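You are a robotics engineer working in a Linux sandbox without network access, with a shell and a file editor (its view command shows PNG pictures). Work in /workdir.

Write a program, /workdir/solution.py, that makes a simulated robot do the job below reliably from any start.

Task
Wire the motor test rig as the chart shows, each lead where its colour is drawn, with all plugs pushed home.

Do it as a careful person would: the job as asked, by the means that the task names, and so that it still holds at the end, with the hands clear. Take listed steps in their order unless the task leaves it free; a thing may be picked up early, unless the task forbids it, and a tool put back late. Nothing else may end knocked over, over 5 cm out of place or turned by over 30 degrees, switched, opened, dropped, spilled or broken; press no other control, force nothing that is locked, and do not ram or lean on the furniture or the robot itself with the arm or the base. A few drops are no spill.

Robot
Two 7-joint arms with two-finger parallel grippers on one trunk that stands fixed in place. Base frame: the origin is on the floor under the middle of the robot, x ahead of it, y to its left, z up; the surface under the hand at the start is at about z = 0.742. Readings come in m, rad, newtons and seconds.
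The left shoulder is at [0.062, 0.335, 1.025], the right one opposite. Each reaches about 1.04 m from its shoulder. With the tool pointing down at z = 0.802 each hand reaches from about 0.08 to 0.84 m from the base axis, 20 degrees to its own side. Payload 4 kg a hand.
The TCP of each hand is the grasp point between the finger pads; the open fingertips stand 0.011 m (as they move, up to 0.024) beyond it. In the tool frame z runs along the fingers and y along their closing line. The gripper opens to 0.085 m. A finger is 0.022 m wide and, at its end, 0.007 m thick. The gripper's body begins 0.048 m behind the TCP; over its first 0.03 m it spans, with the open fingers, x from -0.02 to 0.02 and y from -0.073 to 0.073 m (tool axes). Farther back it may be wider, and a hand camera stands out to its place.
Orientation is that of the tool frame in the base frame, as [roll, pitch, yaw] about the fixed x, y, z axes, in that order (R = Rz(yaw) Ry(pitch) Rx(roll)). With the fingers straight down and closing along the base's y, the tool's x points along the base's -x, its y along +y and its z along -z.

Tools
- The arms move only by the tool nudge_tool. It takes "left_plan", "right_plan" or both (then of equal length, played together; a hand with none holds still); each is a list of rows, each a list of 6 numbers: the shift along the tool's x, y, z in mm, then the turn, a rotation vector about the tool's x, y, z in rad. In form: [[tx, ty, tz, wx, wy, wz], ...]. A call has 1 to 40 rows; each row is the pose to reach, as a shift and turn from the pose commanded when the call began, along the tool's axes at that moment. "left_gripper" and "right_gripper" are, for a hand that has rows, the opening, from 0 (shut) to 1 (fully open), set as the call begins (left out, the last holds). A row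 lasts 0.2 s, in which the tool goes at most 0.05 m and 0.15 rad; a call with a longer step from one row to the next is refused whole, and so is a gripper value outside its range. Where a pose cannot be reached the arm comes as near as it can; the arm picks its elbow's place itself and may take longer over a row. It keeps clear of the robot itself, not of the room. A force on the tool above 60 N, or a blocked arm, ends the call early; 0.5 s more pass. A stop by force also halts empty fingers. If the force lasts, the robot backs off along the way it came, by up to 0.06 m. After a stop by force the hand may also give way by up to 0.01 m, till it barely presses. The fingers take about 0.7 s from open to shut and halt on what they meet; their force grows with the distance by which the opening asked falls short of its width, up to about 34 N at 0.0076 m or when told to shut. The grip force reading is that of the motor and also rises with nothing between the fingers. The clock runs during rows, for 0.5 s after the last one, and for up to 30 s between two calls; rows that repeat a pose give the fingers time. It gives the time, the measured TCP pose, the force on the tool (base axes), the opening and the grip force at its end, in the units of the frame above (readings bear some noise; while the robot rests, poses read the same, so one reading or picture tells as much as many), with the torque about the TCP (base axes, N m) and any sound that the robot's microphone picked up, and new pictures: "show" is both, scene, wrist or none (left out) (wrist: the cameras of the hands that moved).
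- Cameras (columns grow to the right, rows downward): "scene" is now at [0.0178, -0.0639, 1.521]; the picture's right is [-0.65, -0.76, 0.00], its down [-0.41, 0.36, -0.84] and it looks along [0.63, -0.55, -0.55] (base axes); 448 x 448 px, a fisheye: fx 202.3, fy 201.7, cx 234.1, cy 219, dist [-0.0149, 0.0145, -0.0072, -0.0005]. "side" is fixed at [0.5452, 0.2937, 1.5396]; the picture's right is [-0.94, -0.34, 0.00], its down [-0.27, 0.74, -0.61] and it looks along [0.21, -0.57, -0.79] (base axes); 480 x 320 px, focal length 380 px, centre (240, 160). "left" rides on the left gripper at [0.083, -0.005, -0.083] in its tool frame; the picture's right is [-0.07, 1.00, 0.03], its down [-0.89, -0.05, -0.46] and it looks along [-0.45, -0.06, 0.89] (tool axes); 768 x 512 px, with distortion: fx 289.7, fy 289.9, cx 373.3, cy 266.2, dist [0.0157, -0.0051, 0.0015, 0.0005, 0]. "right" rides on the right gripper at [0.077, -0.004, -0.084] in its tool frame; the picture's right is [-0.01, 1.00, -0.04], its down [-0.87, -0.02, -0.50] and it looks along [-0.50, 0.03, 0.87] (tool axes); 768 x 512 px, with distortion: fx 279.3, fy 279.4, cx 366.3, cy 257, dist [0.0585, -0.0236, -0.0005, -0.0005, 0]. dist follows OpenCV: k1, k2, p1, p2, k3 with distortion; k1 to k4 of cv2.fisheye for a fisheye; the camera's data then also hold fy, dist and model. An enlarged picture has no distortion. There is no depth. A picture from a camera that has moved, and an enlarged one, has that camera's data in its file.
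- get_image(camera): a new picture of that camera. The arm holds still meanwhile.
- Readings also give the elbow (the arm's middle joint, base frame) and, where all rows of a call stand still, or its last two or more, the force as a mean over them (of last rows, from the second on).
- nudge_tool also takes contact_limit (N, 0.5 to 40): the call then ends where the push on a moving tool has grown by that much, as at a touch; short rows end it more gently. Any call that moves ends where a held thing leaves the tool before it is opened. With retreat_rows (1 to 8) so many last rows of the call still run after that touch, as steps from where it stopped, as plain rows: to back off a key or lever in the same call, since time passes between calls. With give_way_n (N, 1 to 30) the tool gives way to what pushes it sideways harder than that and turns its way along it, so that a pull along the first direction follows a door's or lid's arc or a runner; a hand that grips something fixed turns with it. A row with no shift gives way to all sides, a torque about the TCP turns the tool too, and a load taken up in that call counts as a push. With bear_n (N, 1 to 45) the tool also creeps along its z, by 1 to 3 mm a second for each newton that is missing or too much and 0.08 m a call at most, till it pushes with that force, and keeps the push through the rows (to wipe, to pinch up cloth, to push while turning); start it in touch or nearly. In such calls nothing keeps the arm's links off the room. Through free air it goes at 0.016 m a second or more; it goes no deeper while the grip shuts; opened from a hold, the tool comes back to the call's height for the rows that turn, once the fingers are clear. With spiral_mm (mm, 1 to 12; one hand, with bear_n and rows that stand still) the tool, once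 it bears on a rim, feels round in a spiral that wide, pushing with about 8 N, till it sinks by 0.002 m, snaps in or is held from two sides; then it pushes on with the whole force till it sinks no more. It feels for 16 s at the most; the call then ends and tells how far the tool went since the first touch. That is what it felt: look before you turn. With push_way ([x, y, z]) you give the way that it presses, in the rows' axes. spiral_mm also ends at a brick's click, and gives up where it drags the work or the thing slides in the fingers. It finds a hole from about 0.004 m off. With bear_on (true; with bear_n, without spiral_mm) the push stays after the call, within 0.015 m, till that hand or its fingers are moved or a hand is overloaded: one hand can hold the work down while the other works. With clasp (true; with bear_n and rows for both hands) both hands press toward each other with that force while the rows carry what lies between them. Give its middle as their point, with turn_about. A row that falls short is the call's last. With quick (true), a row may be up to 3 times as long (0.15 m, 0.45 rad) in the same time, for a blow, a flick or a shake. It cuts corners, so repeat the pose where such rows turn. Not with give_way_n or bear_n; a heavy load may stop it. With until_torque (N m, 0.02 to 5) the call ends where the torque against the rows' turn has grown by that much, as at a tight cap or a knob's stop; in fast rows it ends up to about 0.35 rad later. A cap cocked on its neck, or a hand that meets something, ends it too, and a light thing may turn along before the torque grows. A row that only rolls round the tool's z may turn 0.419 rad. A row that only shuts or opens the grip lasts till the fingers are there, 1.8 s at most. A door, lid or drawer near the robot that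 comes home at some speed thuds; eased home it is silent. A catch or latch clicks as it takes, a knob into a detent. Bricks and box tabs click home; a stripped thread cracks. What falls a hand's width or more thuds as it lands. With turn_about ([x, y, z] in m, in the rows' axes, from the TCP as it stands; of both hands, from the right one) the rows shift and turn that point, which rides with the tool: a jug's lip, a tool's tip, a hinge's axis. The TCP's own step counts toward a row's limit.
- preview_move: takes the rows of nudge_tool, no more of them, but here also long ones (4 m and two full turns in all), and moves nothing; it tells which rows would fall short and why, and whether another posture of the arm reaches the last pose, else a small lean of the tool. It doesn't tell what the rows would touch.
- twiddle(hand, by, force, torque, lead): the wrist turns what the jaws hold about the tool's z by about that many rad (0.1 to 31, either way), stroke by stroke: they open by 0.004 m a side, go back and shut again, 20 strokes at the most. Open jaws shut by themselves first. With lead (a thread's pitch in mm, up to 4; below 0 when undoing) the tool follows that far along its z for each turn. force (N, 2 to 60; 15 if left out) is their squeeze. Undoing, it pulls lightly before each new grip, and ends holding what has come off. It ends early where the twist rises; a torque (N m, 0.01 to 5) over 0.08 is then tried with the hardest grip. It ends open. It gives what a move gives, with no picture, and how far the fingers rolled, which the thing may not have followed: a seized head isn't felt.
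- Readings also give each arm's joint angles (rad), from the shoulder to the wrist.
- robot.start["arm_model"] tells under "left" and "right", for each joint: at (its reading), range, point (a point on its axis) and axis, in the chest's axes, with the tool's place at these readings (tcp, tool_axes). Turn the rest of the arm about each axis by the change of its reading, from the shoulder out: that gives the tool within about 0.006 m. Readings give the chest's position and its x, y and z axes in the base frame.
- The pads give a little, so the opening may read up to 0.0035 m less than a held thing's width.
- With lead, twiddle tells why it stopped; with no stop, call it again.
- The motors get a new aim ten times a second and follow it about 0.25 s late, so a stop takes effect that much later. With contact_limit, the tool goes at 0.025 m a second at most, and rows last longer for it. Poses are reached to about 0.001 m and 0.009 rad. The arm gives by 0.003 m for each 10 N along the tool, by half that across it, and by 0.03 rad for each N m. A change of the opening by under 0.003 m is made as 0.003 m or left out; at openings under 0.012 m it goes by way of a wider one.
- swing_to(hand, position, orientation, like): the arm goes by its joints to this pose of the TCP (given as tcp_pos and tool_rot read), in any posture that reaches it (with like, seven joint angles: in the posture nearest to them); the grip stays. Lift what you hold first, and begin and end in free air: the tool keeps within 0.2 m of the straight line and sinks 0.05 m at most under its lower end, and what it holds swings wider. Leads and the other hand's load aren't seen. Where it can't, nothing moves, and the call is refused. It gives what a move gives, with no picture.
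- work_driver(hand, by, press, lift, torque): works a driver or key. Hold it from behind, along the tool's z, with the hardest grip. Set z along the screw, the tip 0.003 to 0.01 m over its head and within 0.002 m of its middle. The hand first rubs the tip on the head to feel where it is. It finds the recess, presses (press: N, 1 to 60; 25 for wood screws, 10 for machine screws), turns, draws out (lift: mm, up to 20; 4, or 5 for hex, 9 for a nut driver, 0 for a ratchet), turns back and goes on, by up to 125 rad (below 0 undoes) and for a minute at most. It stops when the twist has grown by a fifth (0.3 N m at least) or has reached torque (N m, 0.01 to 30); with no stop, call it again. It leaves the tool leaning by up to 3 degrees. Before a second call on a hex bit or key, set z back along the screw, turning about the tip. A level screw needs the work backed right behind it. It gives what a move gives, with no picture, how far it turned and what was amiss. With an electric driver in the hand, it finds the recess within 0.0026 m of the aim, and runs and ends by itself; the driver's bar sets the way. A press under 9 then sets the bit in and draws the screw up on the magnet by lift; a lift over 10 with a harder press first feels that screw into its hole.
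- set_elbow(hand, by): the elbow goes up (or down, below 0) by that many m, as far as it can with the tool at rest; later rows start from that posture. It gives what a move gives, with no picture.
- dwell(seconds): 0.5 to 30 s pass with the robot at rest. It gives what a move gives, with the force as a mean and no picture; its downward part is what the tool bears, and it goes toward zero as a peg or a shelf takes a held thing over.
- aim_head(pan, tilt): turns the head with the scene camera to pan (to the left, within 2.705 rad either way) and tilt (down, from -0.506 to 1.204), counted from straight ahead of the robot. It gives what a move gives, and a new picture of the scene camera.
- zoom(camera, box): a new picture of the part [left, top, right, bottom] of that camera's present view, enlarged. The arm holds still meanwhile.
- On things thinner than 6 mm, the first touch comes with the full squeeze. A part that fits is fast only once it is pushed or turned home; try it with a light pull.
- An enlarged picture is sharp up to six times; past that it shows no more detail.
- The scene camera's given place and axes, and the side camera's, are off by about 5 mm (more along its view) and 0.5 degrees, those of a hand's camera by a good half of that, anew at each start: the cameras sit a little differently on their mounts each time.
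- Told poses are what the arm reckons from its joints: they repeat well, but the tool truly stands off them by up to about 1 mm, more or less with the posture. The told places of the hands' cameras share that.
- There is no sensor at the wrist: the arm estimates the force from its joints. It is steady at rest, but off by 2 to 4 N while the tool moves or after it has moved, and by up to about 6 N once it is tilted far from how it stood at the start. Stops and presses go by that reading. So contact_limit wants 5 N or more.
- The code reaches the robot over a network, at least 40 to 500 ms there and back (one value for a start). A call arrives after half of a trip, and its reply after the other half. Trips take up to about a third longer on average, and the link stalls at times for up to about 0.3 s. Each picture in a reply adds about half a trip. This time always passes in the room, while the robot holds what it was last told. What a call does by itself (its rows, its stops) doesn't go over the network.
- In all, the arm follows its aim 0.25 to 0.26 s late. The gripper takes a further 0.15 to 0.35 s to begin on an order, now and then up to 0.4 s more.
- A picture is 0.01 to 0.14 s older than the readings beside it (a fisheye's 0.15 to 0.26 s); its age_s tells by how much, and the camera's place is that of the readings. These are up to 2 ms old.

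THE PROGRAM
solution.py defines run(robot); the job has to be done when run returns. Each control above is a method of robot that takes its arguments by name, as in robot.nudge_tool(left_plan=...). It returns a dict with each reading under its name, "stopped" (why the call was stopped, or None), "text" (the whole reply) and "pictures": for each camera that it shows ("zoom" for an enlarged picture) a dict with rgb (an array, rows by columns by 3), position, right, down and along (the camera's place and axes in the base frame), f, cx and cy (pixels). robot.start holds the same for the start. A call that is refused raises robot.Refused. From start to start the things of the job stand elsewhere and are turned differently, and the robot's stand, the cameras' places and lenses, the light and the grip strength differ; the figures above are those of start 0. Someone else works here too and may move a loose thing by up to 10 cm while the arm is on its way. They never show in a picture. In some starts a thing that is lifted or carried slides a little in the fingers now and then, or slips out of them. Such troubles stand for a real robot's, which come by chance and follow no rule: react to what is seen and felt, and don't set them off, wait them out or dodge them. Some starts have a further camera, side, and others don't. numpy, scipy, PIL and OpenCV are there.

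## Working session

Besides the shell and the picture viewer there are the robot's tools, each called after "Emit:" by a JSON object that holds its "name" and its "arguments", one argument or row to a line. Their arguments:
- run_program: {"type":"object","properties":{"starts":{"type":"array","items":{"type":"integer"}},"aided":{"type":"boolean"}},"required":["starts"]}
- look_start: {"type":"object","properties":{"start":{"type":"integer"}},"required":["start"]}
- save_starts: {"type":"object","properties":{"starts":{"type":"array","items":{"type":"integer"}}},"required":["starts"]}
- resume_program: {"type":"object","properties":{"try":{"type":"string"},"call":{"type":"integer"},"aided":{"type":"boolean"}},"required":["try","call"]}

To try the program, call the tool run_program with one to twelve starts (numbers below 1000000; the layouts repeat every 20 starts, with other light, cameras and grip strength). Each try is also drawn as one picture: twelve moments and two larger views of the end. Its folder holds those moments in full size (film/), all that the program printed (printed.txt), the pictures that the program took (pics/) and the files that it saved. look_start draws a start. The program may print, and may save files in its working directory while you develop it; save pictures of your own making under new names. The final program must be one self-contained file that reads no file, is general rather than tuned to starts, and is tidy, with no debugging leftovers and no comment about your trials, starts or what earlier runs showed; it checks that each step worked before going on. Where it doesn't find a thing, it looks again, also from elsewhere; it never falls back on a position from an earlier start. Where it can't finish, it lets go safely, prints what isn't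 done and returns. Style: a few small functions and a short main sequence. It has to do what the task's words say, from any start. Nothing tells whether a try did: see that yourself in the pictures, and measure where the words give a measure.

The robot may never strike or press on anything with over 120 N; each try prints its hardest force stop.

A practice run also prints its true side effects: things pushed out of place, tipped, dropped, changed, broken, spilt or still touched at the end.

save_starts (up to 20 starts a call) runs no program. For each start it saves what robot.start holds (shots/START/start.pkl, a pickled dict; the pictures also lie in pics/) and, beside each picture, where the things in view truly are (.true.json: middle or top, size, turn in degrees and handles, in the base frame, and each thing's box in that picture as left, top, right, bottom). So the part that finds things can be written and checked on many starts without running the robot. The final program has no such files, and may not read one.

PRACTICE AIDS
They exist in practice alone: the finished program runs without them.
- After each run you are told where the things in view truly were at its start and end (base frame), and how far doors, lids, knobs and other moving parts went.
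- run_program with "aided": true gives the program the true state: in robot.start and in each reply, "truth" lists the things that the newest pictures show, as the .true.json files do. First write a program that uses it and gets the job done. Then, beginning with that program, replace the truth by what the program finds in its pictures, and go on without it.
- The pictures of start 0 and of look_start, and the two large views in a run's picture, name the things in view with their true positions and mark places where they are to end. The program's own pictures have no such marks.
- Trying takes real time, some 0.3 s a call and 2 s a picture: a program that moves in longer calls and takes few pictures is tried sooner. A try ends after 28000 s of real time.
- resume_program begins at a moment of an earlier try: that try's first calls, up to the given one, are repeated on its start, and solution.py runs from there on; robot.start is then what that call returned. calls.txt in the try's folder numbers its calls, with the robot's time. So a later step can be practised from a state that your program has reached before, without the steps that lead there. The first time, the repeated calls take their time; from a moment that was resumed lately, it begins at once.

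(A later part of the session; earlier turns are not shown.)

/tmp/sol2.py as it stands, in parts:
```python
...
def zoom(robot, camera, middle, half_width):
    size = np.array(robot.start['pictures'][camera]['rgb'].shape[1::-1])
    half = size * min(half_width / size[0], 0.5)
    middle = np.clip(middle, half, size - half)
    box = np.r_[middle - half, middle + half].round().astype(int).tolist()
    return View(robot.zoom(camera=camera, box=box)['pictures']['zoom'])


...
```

```bash
cd /workdir; ls runs/046_start802 runs/046_start802/film | tr '\n' ' '; awk 'NF>4' runs/046_start802/calls.txt | head; awk '{ if($4=="zoom") printf "\n%s@%d Z ", $1,$2; else printf "%.1f%s ", $2-p, ($4=="nudge_tool"?"":substr($4,1,2))} {p=$2}' runs/046_start802/calls.txt | awk 'NF>4 || /sw/' | sed 's/ Z//; s/\(1.2 \)\{4,\}/P /g' | cut -c1-260
```

```text
runs/046_start802: calls.txt film film.png pics printed.txt solution.py  runs/046_start802/film: 00_0s.png 01_47s.png 02_130s.png 03_231s.png 04_371s.png 05_708s.png 06_875s.png 07_1211s.png 08_1494s.png 09_1859s.png 10_2555s.png 11_2732s.png 2.4 2.6 2.6 2.4 2.4 2.4 1.4ai 1.1dw 
12@20 3.6 2.4 2.2 
21@37 3.4 4.1sw 
30@54 4.0 3.1sw 2.8 2.6 2.6sw 
39@76 4.3 4.0sw 2.2 1.8 2.0 1.2 5.7 1.5 1.0 1.0 6.1 1.2 1.0 2.4 2.3 3.0 2.1 2.8 
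63@130 5.2 4.4sw 
66@139 2.5 2.7 4.7sw 
70@149 3.0 2.2 2.5sw 
79@167 1.6 1.6 1.2 5.8 1.4 1.0 1.0 5.6 1.3 2.9 
99@211 2.6 3.3sw 
117@264 1.2 2.8 2.6 3.0sw 1.0 2.4 2.4 1.2 2.2 1.4 2.3 3.6 
130@291 3.6 3.5 2.0 2.9 4.5sw 1.8 
137@309 2.2 3.1 7.5 1.2 1.4 1.8 2.3 2.4 1.2 1.0 2.3 P 1.1 P 1.4 2.1 1.0 1.8 
164@355 2.0 3.2sw 
175@384 2.2 2.1 1.3 2.2 1.4 1.6 3.6 3.0 2.2 3.0 1.2 1.4 1.6 1.0 3.0 2.7 
198@431 1.2 3.2 3.4 2.0sw 1.3 2.6 2.3 1.2 2.2 1.6 1.5 3.5 
211@457 3.7 1.5 1.7sw 1.1 6.7 1.8 
218@474 1.5 2.3 5.7 1.2 1.4 1.4 0.8 2.5 2.2 1.4 1.0 2.3 P 1.1 P 1.4 1.9 1.5 1.0 1.2 1.7 1.6 1.0 1.2 1.5 1.1 1.2 1.0 2.8 1.4 1.4 1.0 1.0 7.6tw 1.3 1.4 1.6 2.2 2.2 1.6 1.0 2.2 P 1.4 2.1 1.0 1.6 
289@586 1.5 2.2 1.8 1.2 2.2 0.8 1.3 1.4 1.6 3.4 5.2 4.5 3.0 1.2 1.5 1.6 1.0 2.8 
314@635 1.3 2.5 1.9 2.2 0.8 1.0 0.8 1.2 0.7 1.2 1.0 1.6 3.5 9.7 2.8 1.2 1.4 1.6 1.1 2.6 
341@690 1.5 3.3 2.6 1.2 2.2 1.8 1.6 3.6 
350@708 7.3 4.7 1.8 
354@722 1.5 1.9 17.3 1.2 
359@744 1.5 1.4 17.3 2.5 3.5 2.0 1.4sw 1.0 3.0 3.2 3.0 1.2 1.7 1.6 1.0 2.6 2.6 2.5 1.4 1.2 3.0 1.2 1.1 7.3 1.8 
391@829 1.4 3.1 2.7 1.2 2.2 1.4 1.6 3.5 
400@847 2.9 2.6 2.6 2.6 1.8 
406@859 1.4 2.2 4.6 1.1 1.4 1.4 0.8 2.6 2.6 1.4 1.0 2.2 1.2 1.2 1.2 1.1 P 1.4 2.0 1.1 3.5 3.4 1.0sw 1.3 2.2 1.4 
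444@925 2.2 1.0 1.8 2.8 1.2 1.4 
457@943 7.2 3.2 2.1 2.6 1.3 2.2 2.1 1.6 3.4 
467@969 4.0 3.5 3.2sw 1.8 
472@981 1.5 2.8 17.2 1.6 
477@1004 1.5 1.7 9.3 1.2 1.4 1.4 0.8 2.4 2.4 1.4 1.0 2.1 P 1.6 1.9 1.6 1.2 1.2 1.5 2.4 1.2 1.9 1.7 1.8 1.4 1.2 2.8 1.4 1.4 1.0 1.0 7.3tw 1.3 1.4 1.5 2.6 2.2 1.4 1.0 1.6 1.2 1.2 1.2 1.1 1.2 1.2 1.6 0.8 1.6 
541@1109 3.6 4.9sw 
548@1125 2.2 2.6 2.5 0.8 2.2 2.1 1.4 1.6 1.0 3.3 1.2 7.9sw 0.8 2.2 2.4 1.2 1.0 1.7 P 1.6 0.9 1.6 
583@1186 1.3 2.5 2.5 0.8 2.1 1.6 2.5 5.6 5.6 2.7 1.2 1.4 1.6 1.0 2.8 2.8 2.8 2.6 2.9sw 1.4 1.0 3.0 1.0 1.3 7.3 3.1 
616@1264 1.8 1.4 1.2 1.8 2.8 1.1 1.5 
624@1275 3.8 1.4sw 3.8 
632@1291 7.2 2.3 2.2 1.2 2.2 1.4 1.6 3.7 
641@1313 4.1 3.6 3.9 1.8 
646@1326 1.5 2.3 17.6 1.6 
651@1349 1.5 2.3 17.2 2.1 1.4 1.3 2.9 2.0 1.9 1.1sw 1.4 1.2 1.6 1.2 1.4 P 2.0 1.6 1.2 1.2 1.7 1.6 1.0 1.3 P 1.6 0.9 1.7 
691@1421 2.7 4.2sw 
698@1437 2.3 1.8 0.8 2.2 1.3 2.4 10.7 2.5 1.2 1.5 1.5 1.0 2.6 2.4 1.4 1.0 3.0 1.0 1.4 7.2 2.4 
727@1503 1.3 2.2 2.2 1.1 2.2 1.2 1.3 1.4 1.6 1.0 2.6 2.4 
746@1537 1.1 2.8 3.3sw 1.0 2.1 1.6 1.6 3.2 
755@1554 5.1 5.5 1.8 
759@1566 1.4 2.6 17.2 1.6 
764@1589 1.5 1.5 7.9 1.3 1.4 1.5 2.2 2.0 1.4 1.0 2.2 1.2 1.2 1.2 1.1 P 1.3 1.2 1.4 2.1 1.1 1.6 
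799@1648 1.4 2.2 2.4 1.2 2.3 1.4 1.6 3.6 
808@1665 6.0 5.7 5.4 1.8 
813@1684 1.5 2.9 4.9 1.2 1.4 1.4 0.9 2.6 2.5 1.2 1.0 2.3 P 1.4 2.1 1.1 1.7 
859@1759 2.3 3.3sw 
862@1765 3.0 2.9sw 
879@1796 1.4 2.5 2.5 0.8 2.3 1.4 1.6 2.8 
888@1811 3.1 3.3 2.7 1.8 
893@1822 1.5 2.3 6.8 1.7 1.4 1.6 0.8 2.8 3.8 1.4 1.0 2.2 P 1.4 2.1 1.0 1.7 
926@1880 1.3 2.2 2.2 1.1 2.3 1.4 1.5 3.6 
935@1895 7.7 5.3 1.8 
939@1910 1.4 3.0 4.9 1.2 1.4 1.4 0.8 2.1 2.2 1.4 1.0 2.3 P 2.0 1.0 1.8 
970@1961 2.0 1.6 1.2 2.2 1.6 1.6 3.6 6.2 5.9 3.0 1.2 1.4 1.5 1.0 2.8 3.5 3.0sw 1.1 2.2 2.8 
997@2023 1.2 2.6 3.1 1.2 2.2 1.4 1.7 3.6 
1006@2040 3.6 3.3 3.0 1.8 
1011@2052 1.5 2.6 10.2 1.0 1.4 1.4 0.8 2.8 2.6 2.4sw 1.4 1.0 3.0 1.7 1.4 7.2 1.6 
1035@2106 1.4 3.1 2.9 0.7 2.2 0.8 1.2 1.4 1.8 2.1 9.2 3.1 1.2 1.4 1.6 1.0 2.8 
1059@2154 1.4 2.4 2.6 1.3 2.2 1.4 1.6 3.6 
1068@2171 5.9 4.9 3.1sw 1.8 
1073@2187 1.5 2.6 17.2 1.2 1.4 1.4 0.8 2.4 2.2 1.2 1.0 2.2 P 1.1 1.4 2.2 1.1 3.4 
1106@2253 1.3 2.6 1.3 2.2 2.4 1.6 3.6 
1114@2268 5.3 2.9 2.0 1.8 
1119@2280 1.6 2.5 17.2 1.5 
1124@2303 1.5 2.5 17.2 1.6 1.4 1.4 1.1 2.4 2.0 1.9sw 1.0 2.4 1.4 1.0 1.7 1.2 1.2 1.3 1.1 1.2 1.2 6.0 1.2 1.2 5.9 3.2 
1163@2388 1.2 3.2 2.8 1.4 2.5 0.7 1.4 1.7 3.4 7.6 3.0 1.0 1.4 1.6 1.0 2.5 3.4 
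1187@2439 1.5 2.6 2.6 1.2 2.2 1.4 1.7 4.4 
1196@2457 5.7 4.6 1.8 
1200@2469 1.4 2.7 17.2 1.8 
1205@2492 1.4 2.1 5.7 1.2 1.4 1.7 0.8 2.6 2.4 1.4 1.1 2.2 P 1.4 2.2 1.0 1.6 
1234@2537 2.4 3.9sw 
1239@2546 5.2 0.8sw 2.1 1.8 3.1sw 
1251@2567 2.6 3.2sw 
1254@2573 2.4 2.8sw 
1265@2592 1.3 2.0 1.8 1.2 2.2 1.4 1.6 3.6 
1274@2607 2.6 2.3 1.8 
1278@2614 1.4 3.1 8.5 1.2 1.4 1.4 0.8 2.2 2.2 1.4 1.0 2.2 P 1.1 1.2 1.2 1.0 1.0 2.1 1.0 2.4 0.7 2.6 1.0 1.0 0.8 2.8 1.0 1.7 0.9 2.7 1.0 1.0 0.9 2.6 1.2 1.0 0.9 2.6 1.2 1.0 0.8 2.5 1.1 1.1 0.9 2.6 1.0 1.0 0.8 2.7 1.2 1.0 0.8 2.4 P 1.9 1.0 1.0 0.8 2.6 1.0 1.2 1.
```

```bash
cd /workdir; ls -l --time-style=+%T runs/040_start612 | head; tail -2 runs/040_start612/calls.txt; cat > solution.py <<'E'
def run(robot):
    s = robot.start
    print(s['stopped'], s['time_s'], s['right_tcp_pos'], s['right_tool_rot'], s['right_width'])
E
```

```text
total 1188
-rw-r--r-- 1 agent agent   29190 00:00:00 calls.txt
-rw-r--r-- 1 agent agent       0 01:30:12 ev.pkl
drwxr-xr-x 2 agent agent    4096 02:09:23 film
-rw-r--r-- 1 agent agent 1085742 00:00:00 film.png
-rw-r--r-- 1 agent agent     897 02:08:43 log.txt
-rw-r--r-- 1 agent agent     620 02:08:43 printed.txt
-rw-r--r-- 1 agent agent   80255 01:30:11 solution.py
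1285 2807.8 s nudge_tool
1286 2808.8 s nudge_tool
```

Emit:
{"name": "resume_program", "arguments": {
  "try": "046_start802",
  "call": 640
}}

```text
start 802: the program ran to its end; ended at 1308 s after 0 calls; force stops 0; side effects: tr orange lead b is still touched; picture: runs/047_start802/film.png
truly, at the start (base frame, m): black lead middle [0.865, -0.175, 0.737]; black plug middle [0.868, -0.234, 0.737], turned -108.0 degrees; black plug middle [0.828, -0.137, 0.737], turned 91.0 degrees; red lead middle [0.778, -0.262, 0.734]; red plug middle [0.759, -0.079, 0.737], turned -84.0 degrees; red plug middle [0.779, -0.431, 0.737], turned 29.0 degrees; orange lead middle [0.686, -0.439, 0.75]; orange plug middle [0.672, -0.354, 0.741], turned -116.0 degrees; orange plug middle [0.618, -0.539, 0.738], turned 67.0 degrees; yellow lead middle [0.747, -0.567, 0.75]; yellow plug middle [0.696, -0.513, 0.737], turned -115.0 degrees; yellow plug middle [0.696, -0.61, 0.737], turned 97.0 degrees; blue lead middle [0.69, -0.391, 0.744]; blue plug middle [0.75, -0.234, 0.737], turned 21.0 degrees; blue plug middle [0.621, -0.521, 0.752], turned 154.0 degrees; knurled nut middle [0.586, 0.127, 0.738], turned -142.0 degrees
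truly, at the end (base frame, m): black lead middle [0.612, -0.238, 0.778]; black plug middle [0.572, -0.332, 0.777], turned 167.0 degrees; black plug middle [0.614, -0.127, 0.777], turned -115.0 degrees; red lead middle [0.778, -0.262, 0.735]; red plug middle [0.759, -0.079, 0.737], turned -84.0 degrees; red plug middle [0.779, -0.431, 0.737], turned 20.0 degrees; orange lead middle [0.635, -0.411, 0.816]; orange plug middle [0.569, -0.369, 0.778], turned -99.0 degrees; orange plug middle [0.737, -0.461, 0.839], turned -175.0 degrees; yellow lead middle [0.748, -0.569, 0.75]; yellow plug middle [0.696, -0.516, 0.737], turned -116.0 degrees; yellow plug middle [0.695, -0.609, 0.738], turned 95.0 degrees; blue lead middle [0.689, -0.357, 0.741]; blue plug middle [0.744, -0.247, 0.737], turned 142.0 degrees; blue plug middle [0.662, -0.329, 0.737], turned -164.0 degrees; wiring chart middle [0.953, -0.506, 0.863], turned -102.0 degrees
None 1307.6 [0.7338, -0.4279, 0.8565] [-3.138, 0.419, 1.651] 0.0121
```

```bash
cd /workdir; cp solution.py dev/probe.py; cp dev/old/solution045.py solution.py; ls runs | tail -2
```

```text
046_start811
047_start802
```

```bash
cd /workdir; cat > dev/pv.py <<'E'
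import sys,glob,os
from PIL import Image, ImageDraw
run=sys.argv[1]
fs=sorted(glob.glob(f'runs/{run}/pics/*zoom.png'), key=lambda f:int(os.path.basename(f).split('_')[0]))
zs=[int(l.split()[0]) for l in open(f'runs/{run}/calls.txt') if l.split()[3]=='zoom']
ch=[next((f,z) for f,z in zip(fs,zs) if z>=int(n)) for n in sys.argv[2:]]
im=Image.new('RGB',(1620,360*((len(ch)+2)//3)))
for i,(f,z) in enumerate(ch):
    p=((i%3)*540,(i//3)*360); im.paste(Image.open(f).resize((540,360)),p); ImageDraw.Draw(im).text((p[0]+5,p[1]+5),str(z),fill=(255,0,255))
im.save('view/a.png')
E
python3 dev/pv.py 046_start802 1114 1119 1124 1125 1155 1163; sed -n 1125,1153p runs/046_start802/calls.txt | awk '{printf "%s:%s ", $1,$2}'
```

```text
1125:2305.1 1126:2307.6 1127:2324.8 1128:2326.4 1129:2327.8 1130:2329.2 1131:2330.3 1132:2332.7 1133:2334.7 1134:2336.6 1135:2337.6 1136:2340.0 1137:2341.4 1138:2342.4 1139:2344.1 1140:2345.3 1141:2346.5 1142:2347.8 1143:2348.9 1144:2350.1 1145:2351.3 1146:2357.3 1147:2358.5 1148:2359.7 1149:2365.6 1150:2368.8 1151:2368.9 1152:2372.1 1153:2372.2 
```

View /workdir/view/a.png

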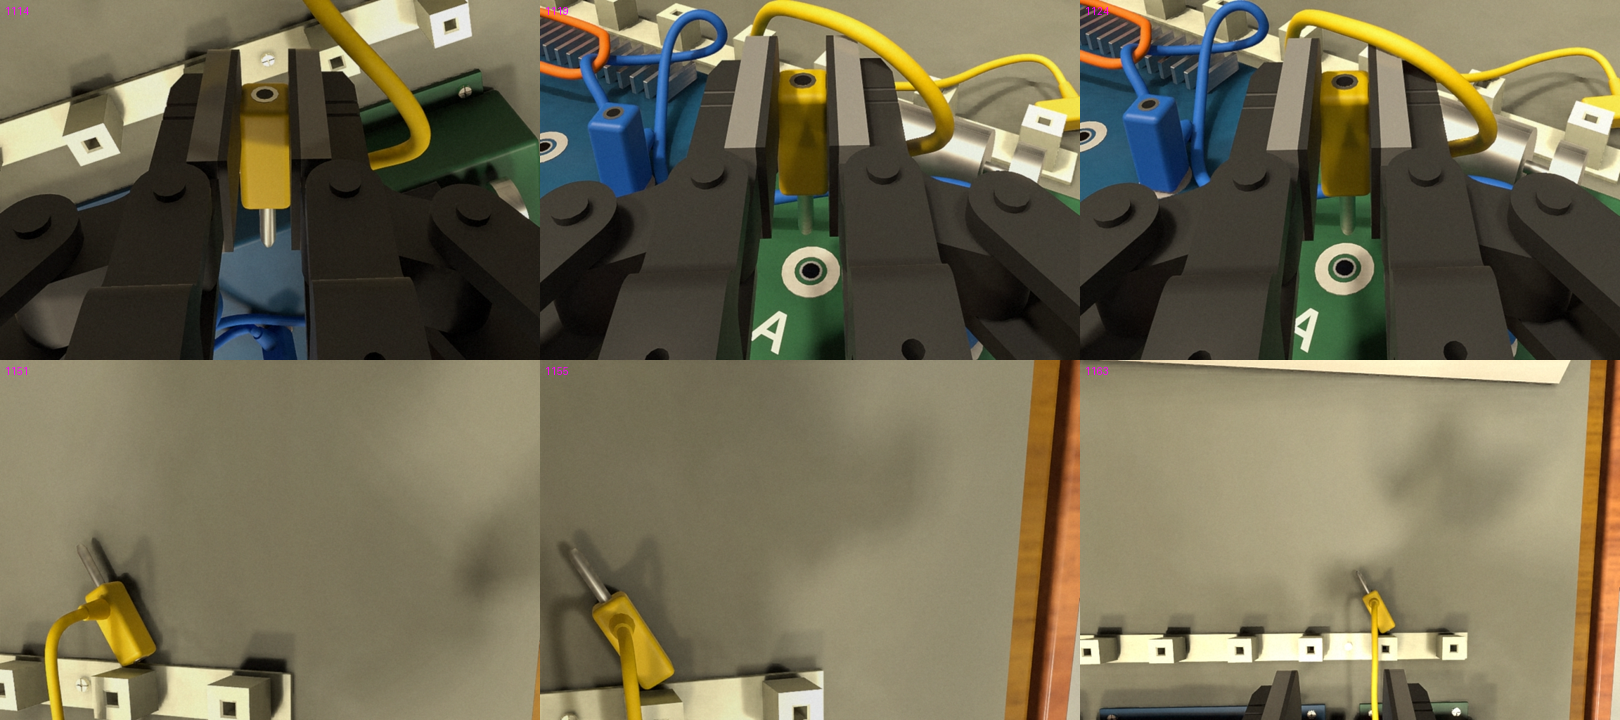

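```bash
cd /workdir; cat > dev/t100.py <<'E'
import sys,glob,numpy as np
from scipy.spatial.transform import Rotation as R
np.set_printoptions(precision=2,suppress=True,linewidth=220)
lim=np.array([3.05,2.2,3.05,2.53,3.05,2.04,3.05])
for d in sorted(glob.glob(f'runs/{sys.argv[1]}_*')):
    rows=[l.split() for l in open(d+'/joints.txt')]; tight=[]
    for p,r in zip(rows,rows[1:]):
        a,b=(np.array(x[4:42],float).reshape(2,19) for x in (p,r))
        for k in (0,1):
            dq=b[k,12:]-a[k,12:]; ds=1000*np.linalg.norm(b[k,:3]-a[k,:3]); dr=(R.from_euler('xyz',a[k,3:6]).inv()*R.from_euler('xyz',b[k,3:6])).magnitude()
            if r[2]=='nudge_tool' and abs(dq).max()>1+ds/100+2*dr: print(d[5:],r[0],f'{float(r[1])-float(p[1]):.1f}s','LR'[k],round(ds),round(dr,2),a[k,12:],dq.round(1),'/'.join(r[42].split('/')[-3:]))
            if abs(dq).max()>0.003 and 'travel' not in r[42] and (lim-abs(b[k,12:])).min()<0.04: tight.append((int(r[0]),int((lim-abs(b[k,12:])).argmin())+1,r[42].split('/')[-2]))
    print(d[5:],'tight',len(tight),[t for t,u in zip(tight,[(-9,)]+tight) if t[0]>u[0]+3][:6])
E
python3 dev/t100.py '04[45]' | cut -c1-200
```

```text
044_start702 tight 0 []
044_start710 tight 0 []
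044_start711 tight 0 []
044_start712 tight 0 []
044_start713 tight 1 [(538, 4, 'rise')]
044_start714 tight 0 []
044_start722 tight 0 []
044_start742 tight 0 []
045_start715 tight 0 []
045_start716 tight 0 []
045_start717 tight 0 []
045_start718 tight 0 []
045_start719 tight 0 []
045_start727 tight 0 []
045_start742 tight 0 []
045_start762 tight 0 []
```

```bash
cd /workdir; cmp solution.py dev/old/solution045.py && echo same; ls runs | tail -20; cat dev/probe.py; sed -n 1120,1170p runs/046_start802/calls.txt
```

```text
same
045_start716
045_start717
045_start718
045_start719
045_start727
045_start742
045_start762
046_start800
046_start801
046_start802
046_start803
046_start804
046_start805
046_start806
046_start807
046_start808
046_start809
046_start810
046_start811
047_start802
def run(robot):
    s = robot.start
    print(s['stopped'], s['time_s'], s['right_tcp_pos'], s['right_tool_rot'], s['right_width'])
1120 2282.3 s nudge_tool
1121 2284.8 s nudge_tool
1122 2302.0 s nudge_tool
1123 2303.5 s nudge_tool
1124 2303.6 s zoom
1125 2305.1 s nudge_tool
1126 2307.6 s nudge_tool
1127 2324.8 s nudge_tool
1128 2326.4 s nudge_tool
1129 2327.8 s nudge_tool
1130 2329.2 s nudge_tool
1131 2330.3 s nudge_tool
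1132 2332.7 s nudge_tool
1133 2334.7 s nudge_tool
1134 2336.6 s swing_to
1135 2337.6 s nudge_tool
1136 2340.0 s nudge_tool
1137 2341.4 s nudge_tool
1138 2342.4 s nudge_tool
1139 2344.1 s nudge_tool
1140 2345.3 s nudge_tool
1141 2346.5 s nudge_tool
1142 2347.8 s nudge_tool
1143 2348.9 s nudge_tool
1144 2350.1 s nudge_tool
1145 2351.3 s nudge_tool
1146 2357.3 s nudge_tool
1147 2358.5 s nudge_tool
1148 2359.7 s nudge_tool
1149 2365.6 s nudge_tool
1150 2368.8 s nudge_tool
1151 2368.9 s zoom
1152 2372.1 s nudge_tool
1153 2372.2 s zoom
1154 2374.9 s nudge_tool
1155 2375.0 s zoom
1156 2378.3 s nudge_tool
1157 2378.4 s zoom
1158 2381.3 s nudge_tool
1159 2381.4 s zoom
1160 2384.5 s nudge_tool
1161 2384.6 s zoom
1162 2388.5 s nudge_tool
1163 2388.7 s zoom
1164 2389.9 s nudge_tool
1165 2393.1 s nudge_tool
1166 2395.9 s nudge_tool
1167 2397.3 s nudge_tool
1168 2399.8 s nudge_tool
1169 2400.5 s nudge_tool
1170 2401.9 s nudge_tool
```

```bash
cd /workdir; cat dev/src/30_arm.py
```

```text
# ---------------------------------------------------------------- arms

SNAG = 14       # the pull (N) at which a carried lead counts as caught


class Arm:
    """One arm with its gripper and camera, worked in the rig's frame."""

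    def __init__(self, robot, side, terrain):
        self.robot, self.side, self.terrain = robot, side, terrain
        sign = 1 if side == 'left' else -1
        self.signs = np.array([-sign, 1, sign, 1, sign, 1, sign])
        self.limits = np.array(robot.start['arm_model'][side]['range'])
        self.shoulder = 1000 * np.array(robot.start['chest position']) + [60, 332 * sign, 0]
        self.rig = pose([550, 0, ROUGH_TABLE_HEIGHT], -90 * Z)      # the rig in the base frame, as this arm finds it
        self.mount = np.eye(4)      # from the camera's told pose to its true one
        self.grey = None            # how the grey mat looks to the camera, once it is calibrated
        self.shut = self.snapped = False
        self.read(robot.start)
        self.order = self.reading
        self.lens = View(robot.start['pictures'][side])
        self.lens.camera = np.linalg.inv(self.reading) @ self.lens.camera

    def read(self, reply):
        self.reading = pose(1000 * np.array(reply[self.side + '_tcp_pos']))
        self.reading[:3, :3] = Rotation.from_euler('xyz', reply[self.side + '_tool_rot']).as_matrix()
        self.joints = np.array(reply[self.side + '_joint angles'])
        self.time = reply['time_s']
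        self.push = reply[self.side + '_wrist_force'][2]
        self.width = 1000 * reply[self.side + '_width']
        self.snapped |= 'snap' in reply['text'].partition('heard:')[2]

    @property
    def tool(self):
        """The measured pose of the tool."""
        return np.linalg.inv(self.rig) @ self.reading

    @property
    def aim(self):
        """The commanded pose of the tool."""
        return np.linalg.inv(self.rig) @ self.order

    @property
    def holding(self):
        return self.shut and self.width > 0.6

    def postures(self, tool):
        """Joint angles that reach a pose, for many places of the elbow, and how awkward each is."""
        tool = self.rig @ tool
        wrist = tool[:3, 3] - HAND * tool[:3, 2] - self.shoulder
        span = np.linalg.norm(wrist)
        if not 260 < span < 724:
            return np.zeros((0, 7)), np.zeros(0)
        swivel = np.linspace(-1.2, 1.2, 17)[:, None]
        aside = unit(np.cross(wrist, Z))
        lift = np.arccos((span ** 2 + UPPER_ARM ** 2 - FOREARM ** 2) / (2 * span * UPPER_ARM))
        out = np.cos(swivel) * np.cross(aside, wrist / span) + np.sin(swivel) * aside
        upper = np.cos(lift) * wrist / span + np.sin(lift) * out
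        fore = unit(wrist - UPPER_ARM * upper)
        hinge = unit(np.cross(upper, fore))
        hand = np.stack([np.cross(hinge, fore), hinge, fore], 1) @ tool[:3, :3] * [-1, -1, 1]
        joints = np.column_stack([ball_angles(np.stack([np.cross(hinge, upper), hinge, upper], 2)),
                                  np.arccos((upper * fore).sum(1)), ball_angles(hand)])
        flipped = joints * [1, 1, 1, 1, 1, -1, 1] + [0, 0, 0, 0, np.pi, 0, np.pi]
        joints = (np.r_[joints, flipped] * self.signs + np.pi) % (2 * np.pi) - np.pi
        room = np.minimum(joints - self.limits[:, 0], self.limits[:, 1] - joints).min(1)
        awkward = 6 * np.maximum(0.4 - room, 0) + 4 * np.maximum(0.4 - abs(joints[:, 5]), 0)
        return joints[room > 0.08], (awkward + np.tile(swivel[:, 0], 2) ** 2)[room > 0.08]

    def posture(self, tool):
        """The best joint angles to go to for a pose, and their cost (infinite if there are none).

        Those are dear that turn the hand upward on the way, since the wrist then dips toward the bench.
        """
        joints, cost = self.postures(tool)
        if not len(joints):
            return None, np.inf
        upward = self.reached_by((self.joints + joints) / 2)[:, 2, 2]
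        cost = cost + 0.4 * np.linalg.norm(joints - self.joints, axis=1) + 4 * ramp(upward, -0.1, 0.4)
        return joints[cost.argmin()], cost.min()

    def play(self, tools, opening=None, **options):
        """Goes through the poses, one to a row. Returns why it was stopped, or None."""
        steps = [difference(self.aim, tool) for tool in tools]
        options[self.side + '_plan'] = [np.concatenate(step).tolist() for step in steps]
        if opening is not None:
            options[self.side + '_gripper'] = opening / FULL_OPENING
        reply = self.robot.nudge_tool(**options)
        self.read(reply)
        self.order = self.rig @ tools[-1]
        if reply['stopped'] or 'bear_n' in options or 'out of reach' in reply['text']:
            self.order = self.reading
        return reply['stopped']

    def move(self, tool, step=30, **options):
        """Goes straight to a pose."""
        shift, turn = difference(self.aim, tool)
        count = int(max(np.linalg.norm(shift) / step, np.linalg.norm(turn) / 0.12)) + 1
        shares = np.linspace(0, 1, min(count, 40) + 1)[1:, None]
        return self.play(self.aim @ pose(shares * shift, shares * np.degrees(turn)), **options)

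    def grip(self, opening):
        self.play([self.aim], opening)
        self.shut = opening == 0

    def twiddle(self, by):
        self.read(self.robot.twiddle(hand=self.side, by=by, force=30, torque=0.15))
        self.order = self.reading

    def reached_by(self, angles):
        """The poses of the tool at rows of joint angles."""
        tools, lengths = np.linalg.inv(self.rig) @ pose(self.shoulder), (0, 0, UPPER_ARM, 0, FOREARM, 0, HAND)
        for angle, axis, length in zip(np.degrees(angles * self.signs).T, (Z, Y, Z, Y, Z, Y, Z), lengths):
            tools = tools @ pose(length * Z, angle[:, None] * axis)
        return tools @ pose(turn=180 * Z)

    def swing(self, tool, joints):
        """Goes to a pose by the joints. Tells whether it could."""
        goal = self.rig @ tool
        with suppress(self.robot.Refused):
            self.read(self.robot.swing_to(hand=self.side, position=(goal[:3, 3] / 1000).tolist(), like=joints.tolist(),
                                          orientation=Rotation.from_matrix(goal[:3, :3]).as_euler('xyz').tolist()))
            self.order = self.reading
            return True
        return False

    def take_posture(self, tool, joints):
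        """Swings into a posture if it can, higher up where the hand would dip too low on the way."""
        start, way = self.aim, self.reached_by(np.linspace(self.joints, joints, 20))
        gap = min(self.terrain.room(way).min(), self.terrain.finger_gaps(way, self.width, 12).min())
        lift = pose(min(25 - gap, 70) * Z)
        if gap > 10:
            self.swing(tool, joints)
        elif not self.move(lift @ start, contact_limit=SNAG) and self.swing(lift @ tool, joints):
            self.move(tool)
        else:
            self.move(start)

    def route(self, tool, joints):
        """Poses on the way to a pose, turned as evenly moving joints turn them, and those joint angles."""
        angles = np.linspace(self.joints, joints, 1000)
        tools = self.reached_by(angles)
        tools[:, :3, 3] = np.linspace(self.aim[:3, 3], tool[:3, 3], 1000)
        tools = self.terrain.detour(tools)
        turns = Rotation.from_matrix(tools[:, :3, :3])
        shifts = np.linalg.norm(np.diff(tools[:, :3, 3], axis=0), axis=1)
        least = max(abs(joints - self.joints).max() / 0.15, 0.1) / 1000
        rows = np.cumsum(np.maximum((turns[:-1].inv() * turns[1:]).magnitude() / 0.12, shifts / 35).clip(least))
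        chosen = 1 + np.searchsorted(rows, np.linspace(0, rows[-1], int(rows[-1]) + 2)[1:])
        return tools[chosen], angles[chosen]

    def travel(self, tool, **options):
        """Goes through free air to a pose, leg by leg, putting the posture right wherever it strays."""
        joints, origin = self.posture(tool)[0], self.aim
        for _ in range(0 if joints is None else 8):
            tools, angles = self.route(tool, joints)
            leg = np.array_split(tools, (len(tools) + 11) // 12)[0]
            gaps = self.terrain.gaps(np.array([self.aim, *tools]), HAND_POINTS, 1)
            if gaps.min() < min(gaps[0], gaps[-1], 0) - 5:
                break
            if self.play(leg, **options):
                slack = (origin - self.aim)[:3, 3]
                self.move(pose(slack * 30 / max(np.linalg.norm(slack), 30)) @ self.aim)
                raise Setback('the hand was held up on its way')
            astray = abs(self.joints - angles[len(leg) - 1]).max() > (0.6 if len(leg) == len(tools) else 1)
            if astray or max(apart(self.tool, leg[-1])) > 4:
                self.take_posture(leg[-1], angles[len(leg) - 1])
            if max(apart(self.tool, tool)) < 4:
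                return
        raise Setback('there is no way to a pose')

    def inward(self, place):
        """The level direction from a place to the shoulder."""
        return unit((carry(np.linalg.inv(self.rig), self.shoulder)[0] - place) * [1, 1, 0])

    def above(self, tool, height):
        """The pose at a height over another, drawn in toward the shoulder where the reach is short."""
        ways = pose((height - tool[2, 3]) * Z + np.outer((0, 10, 20, 35, 60), self.inward(tool[:3, 3]))) @ tool
        return next((way for way in ways if len(self.postures(way)[0])), ways[-1])

    def rise(self, height, **options):
        if self.aim[2, 3] < height - 5 and self.move(self.above(self.aim, height), **options):
            raise Setback('the hand was held back as it rose')

    def park(self):
        rest = np.linalg.inv(self.rig) @ facing(self.shoulder * [1, 1.9, 1] + [250, 0, 20], -Z, X)
        if apart(self.tool, rest)[0] > 20:
            self.rise(180)
            self.travel(rest)

    def viewpoint(self, target, way, distance, up):
        """The tool pose whose camera looks that way at a target, past the fingers; up is the top of the picture."""
        sight = facing(self.lens.camera[:3, 3], [-0.21, 0, 1], X)
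        return facing(target - distance * unit(way), way, up) @ np.linalg.inv(sight)

    def picture(self, target, radius):
        """An enlarged picture of what lies within a radius of a target."""
        local = carry(np.linalg.inv(self.tool), target)[0]
        depth = (local - self.lens.camera[:3, 3]) @ self.lens.camera[:3, 2]
        view = zoom(self.robot, self.side, self.lens.pixels(local), 1.5 * self.lens.f * radius / depth)
        view.camera = np.linalg.inv(self.rig) @ view.camera @ self.mount
        return view

    def look(self, target, way, distance, radius, up=Y, others=()):
        """Goes to take a picture of a target, looking as nearly that way as it can but not as other views do."""
        spread = np.linspace(-1.2, 1.2, 17)
        *offsets, turns = np.transpose(list(product(spread, spread, [0], (0, -50, 50))))
        ways = unit(way + np.transpose(offsets))
        costs = np.linalg.norm(ways - unit(way), axis=1) + abs(turns) / 150
        for other in others:
            costs += ramp(np.linalg.norm(ways - unit(target - other.camera[:3, 3]), axis=1), 0.45, 0)
        for i in np.argsort(costs):
            tool = self.viewpoint(target, ways[i], distance, carry(pose(turn=turns[i] * Z), up)[0])
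            if ways[i, 2] < -0.6 and len(self.postures(tool)[0]) and self.terrain.room(tool) > 15:
                self.travel(tool)
                return self.picture(target, radius)
        raise Setback('a place cannot be looked at')


def ball_angles(turns):
    """The z-y-z angles of rotation matrices."""
    return np.column_stack([np.arctan2(turns[:, 1, 2], turns[:, 0, 2]), np.arccos(turns[:, 2, 2].clip(-1, 1)),
                            np.arctan2(turns[:, 2, 1], -turns[:, 2, 0])])
```

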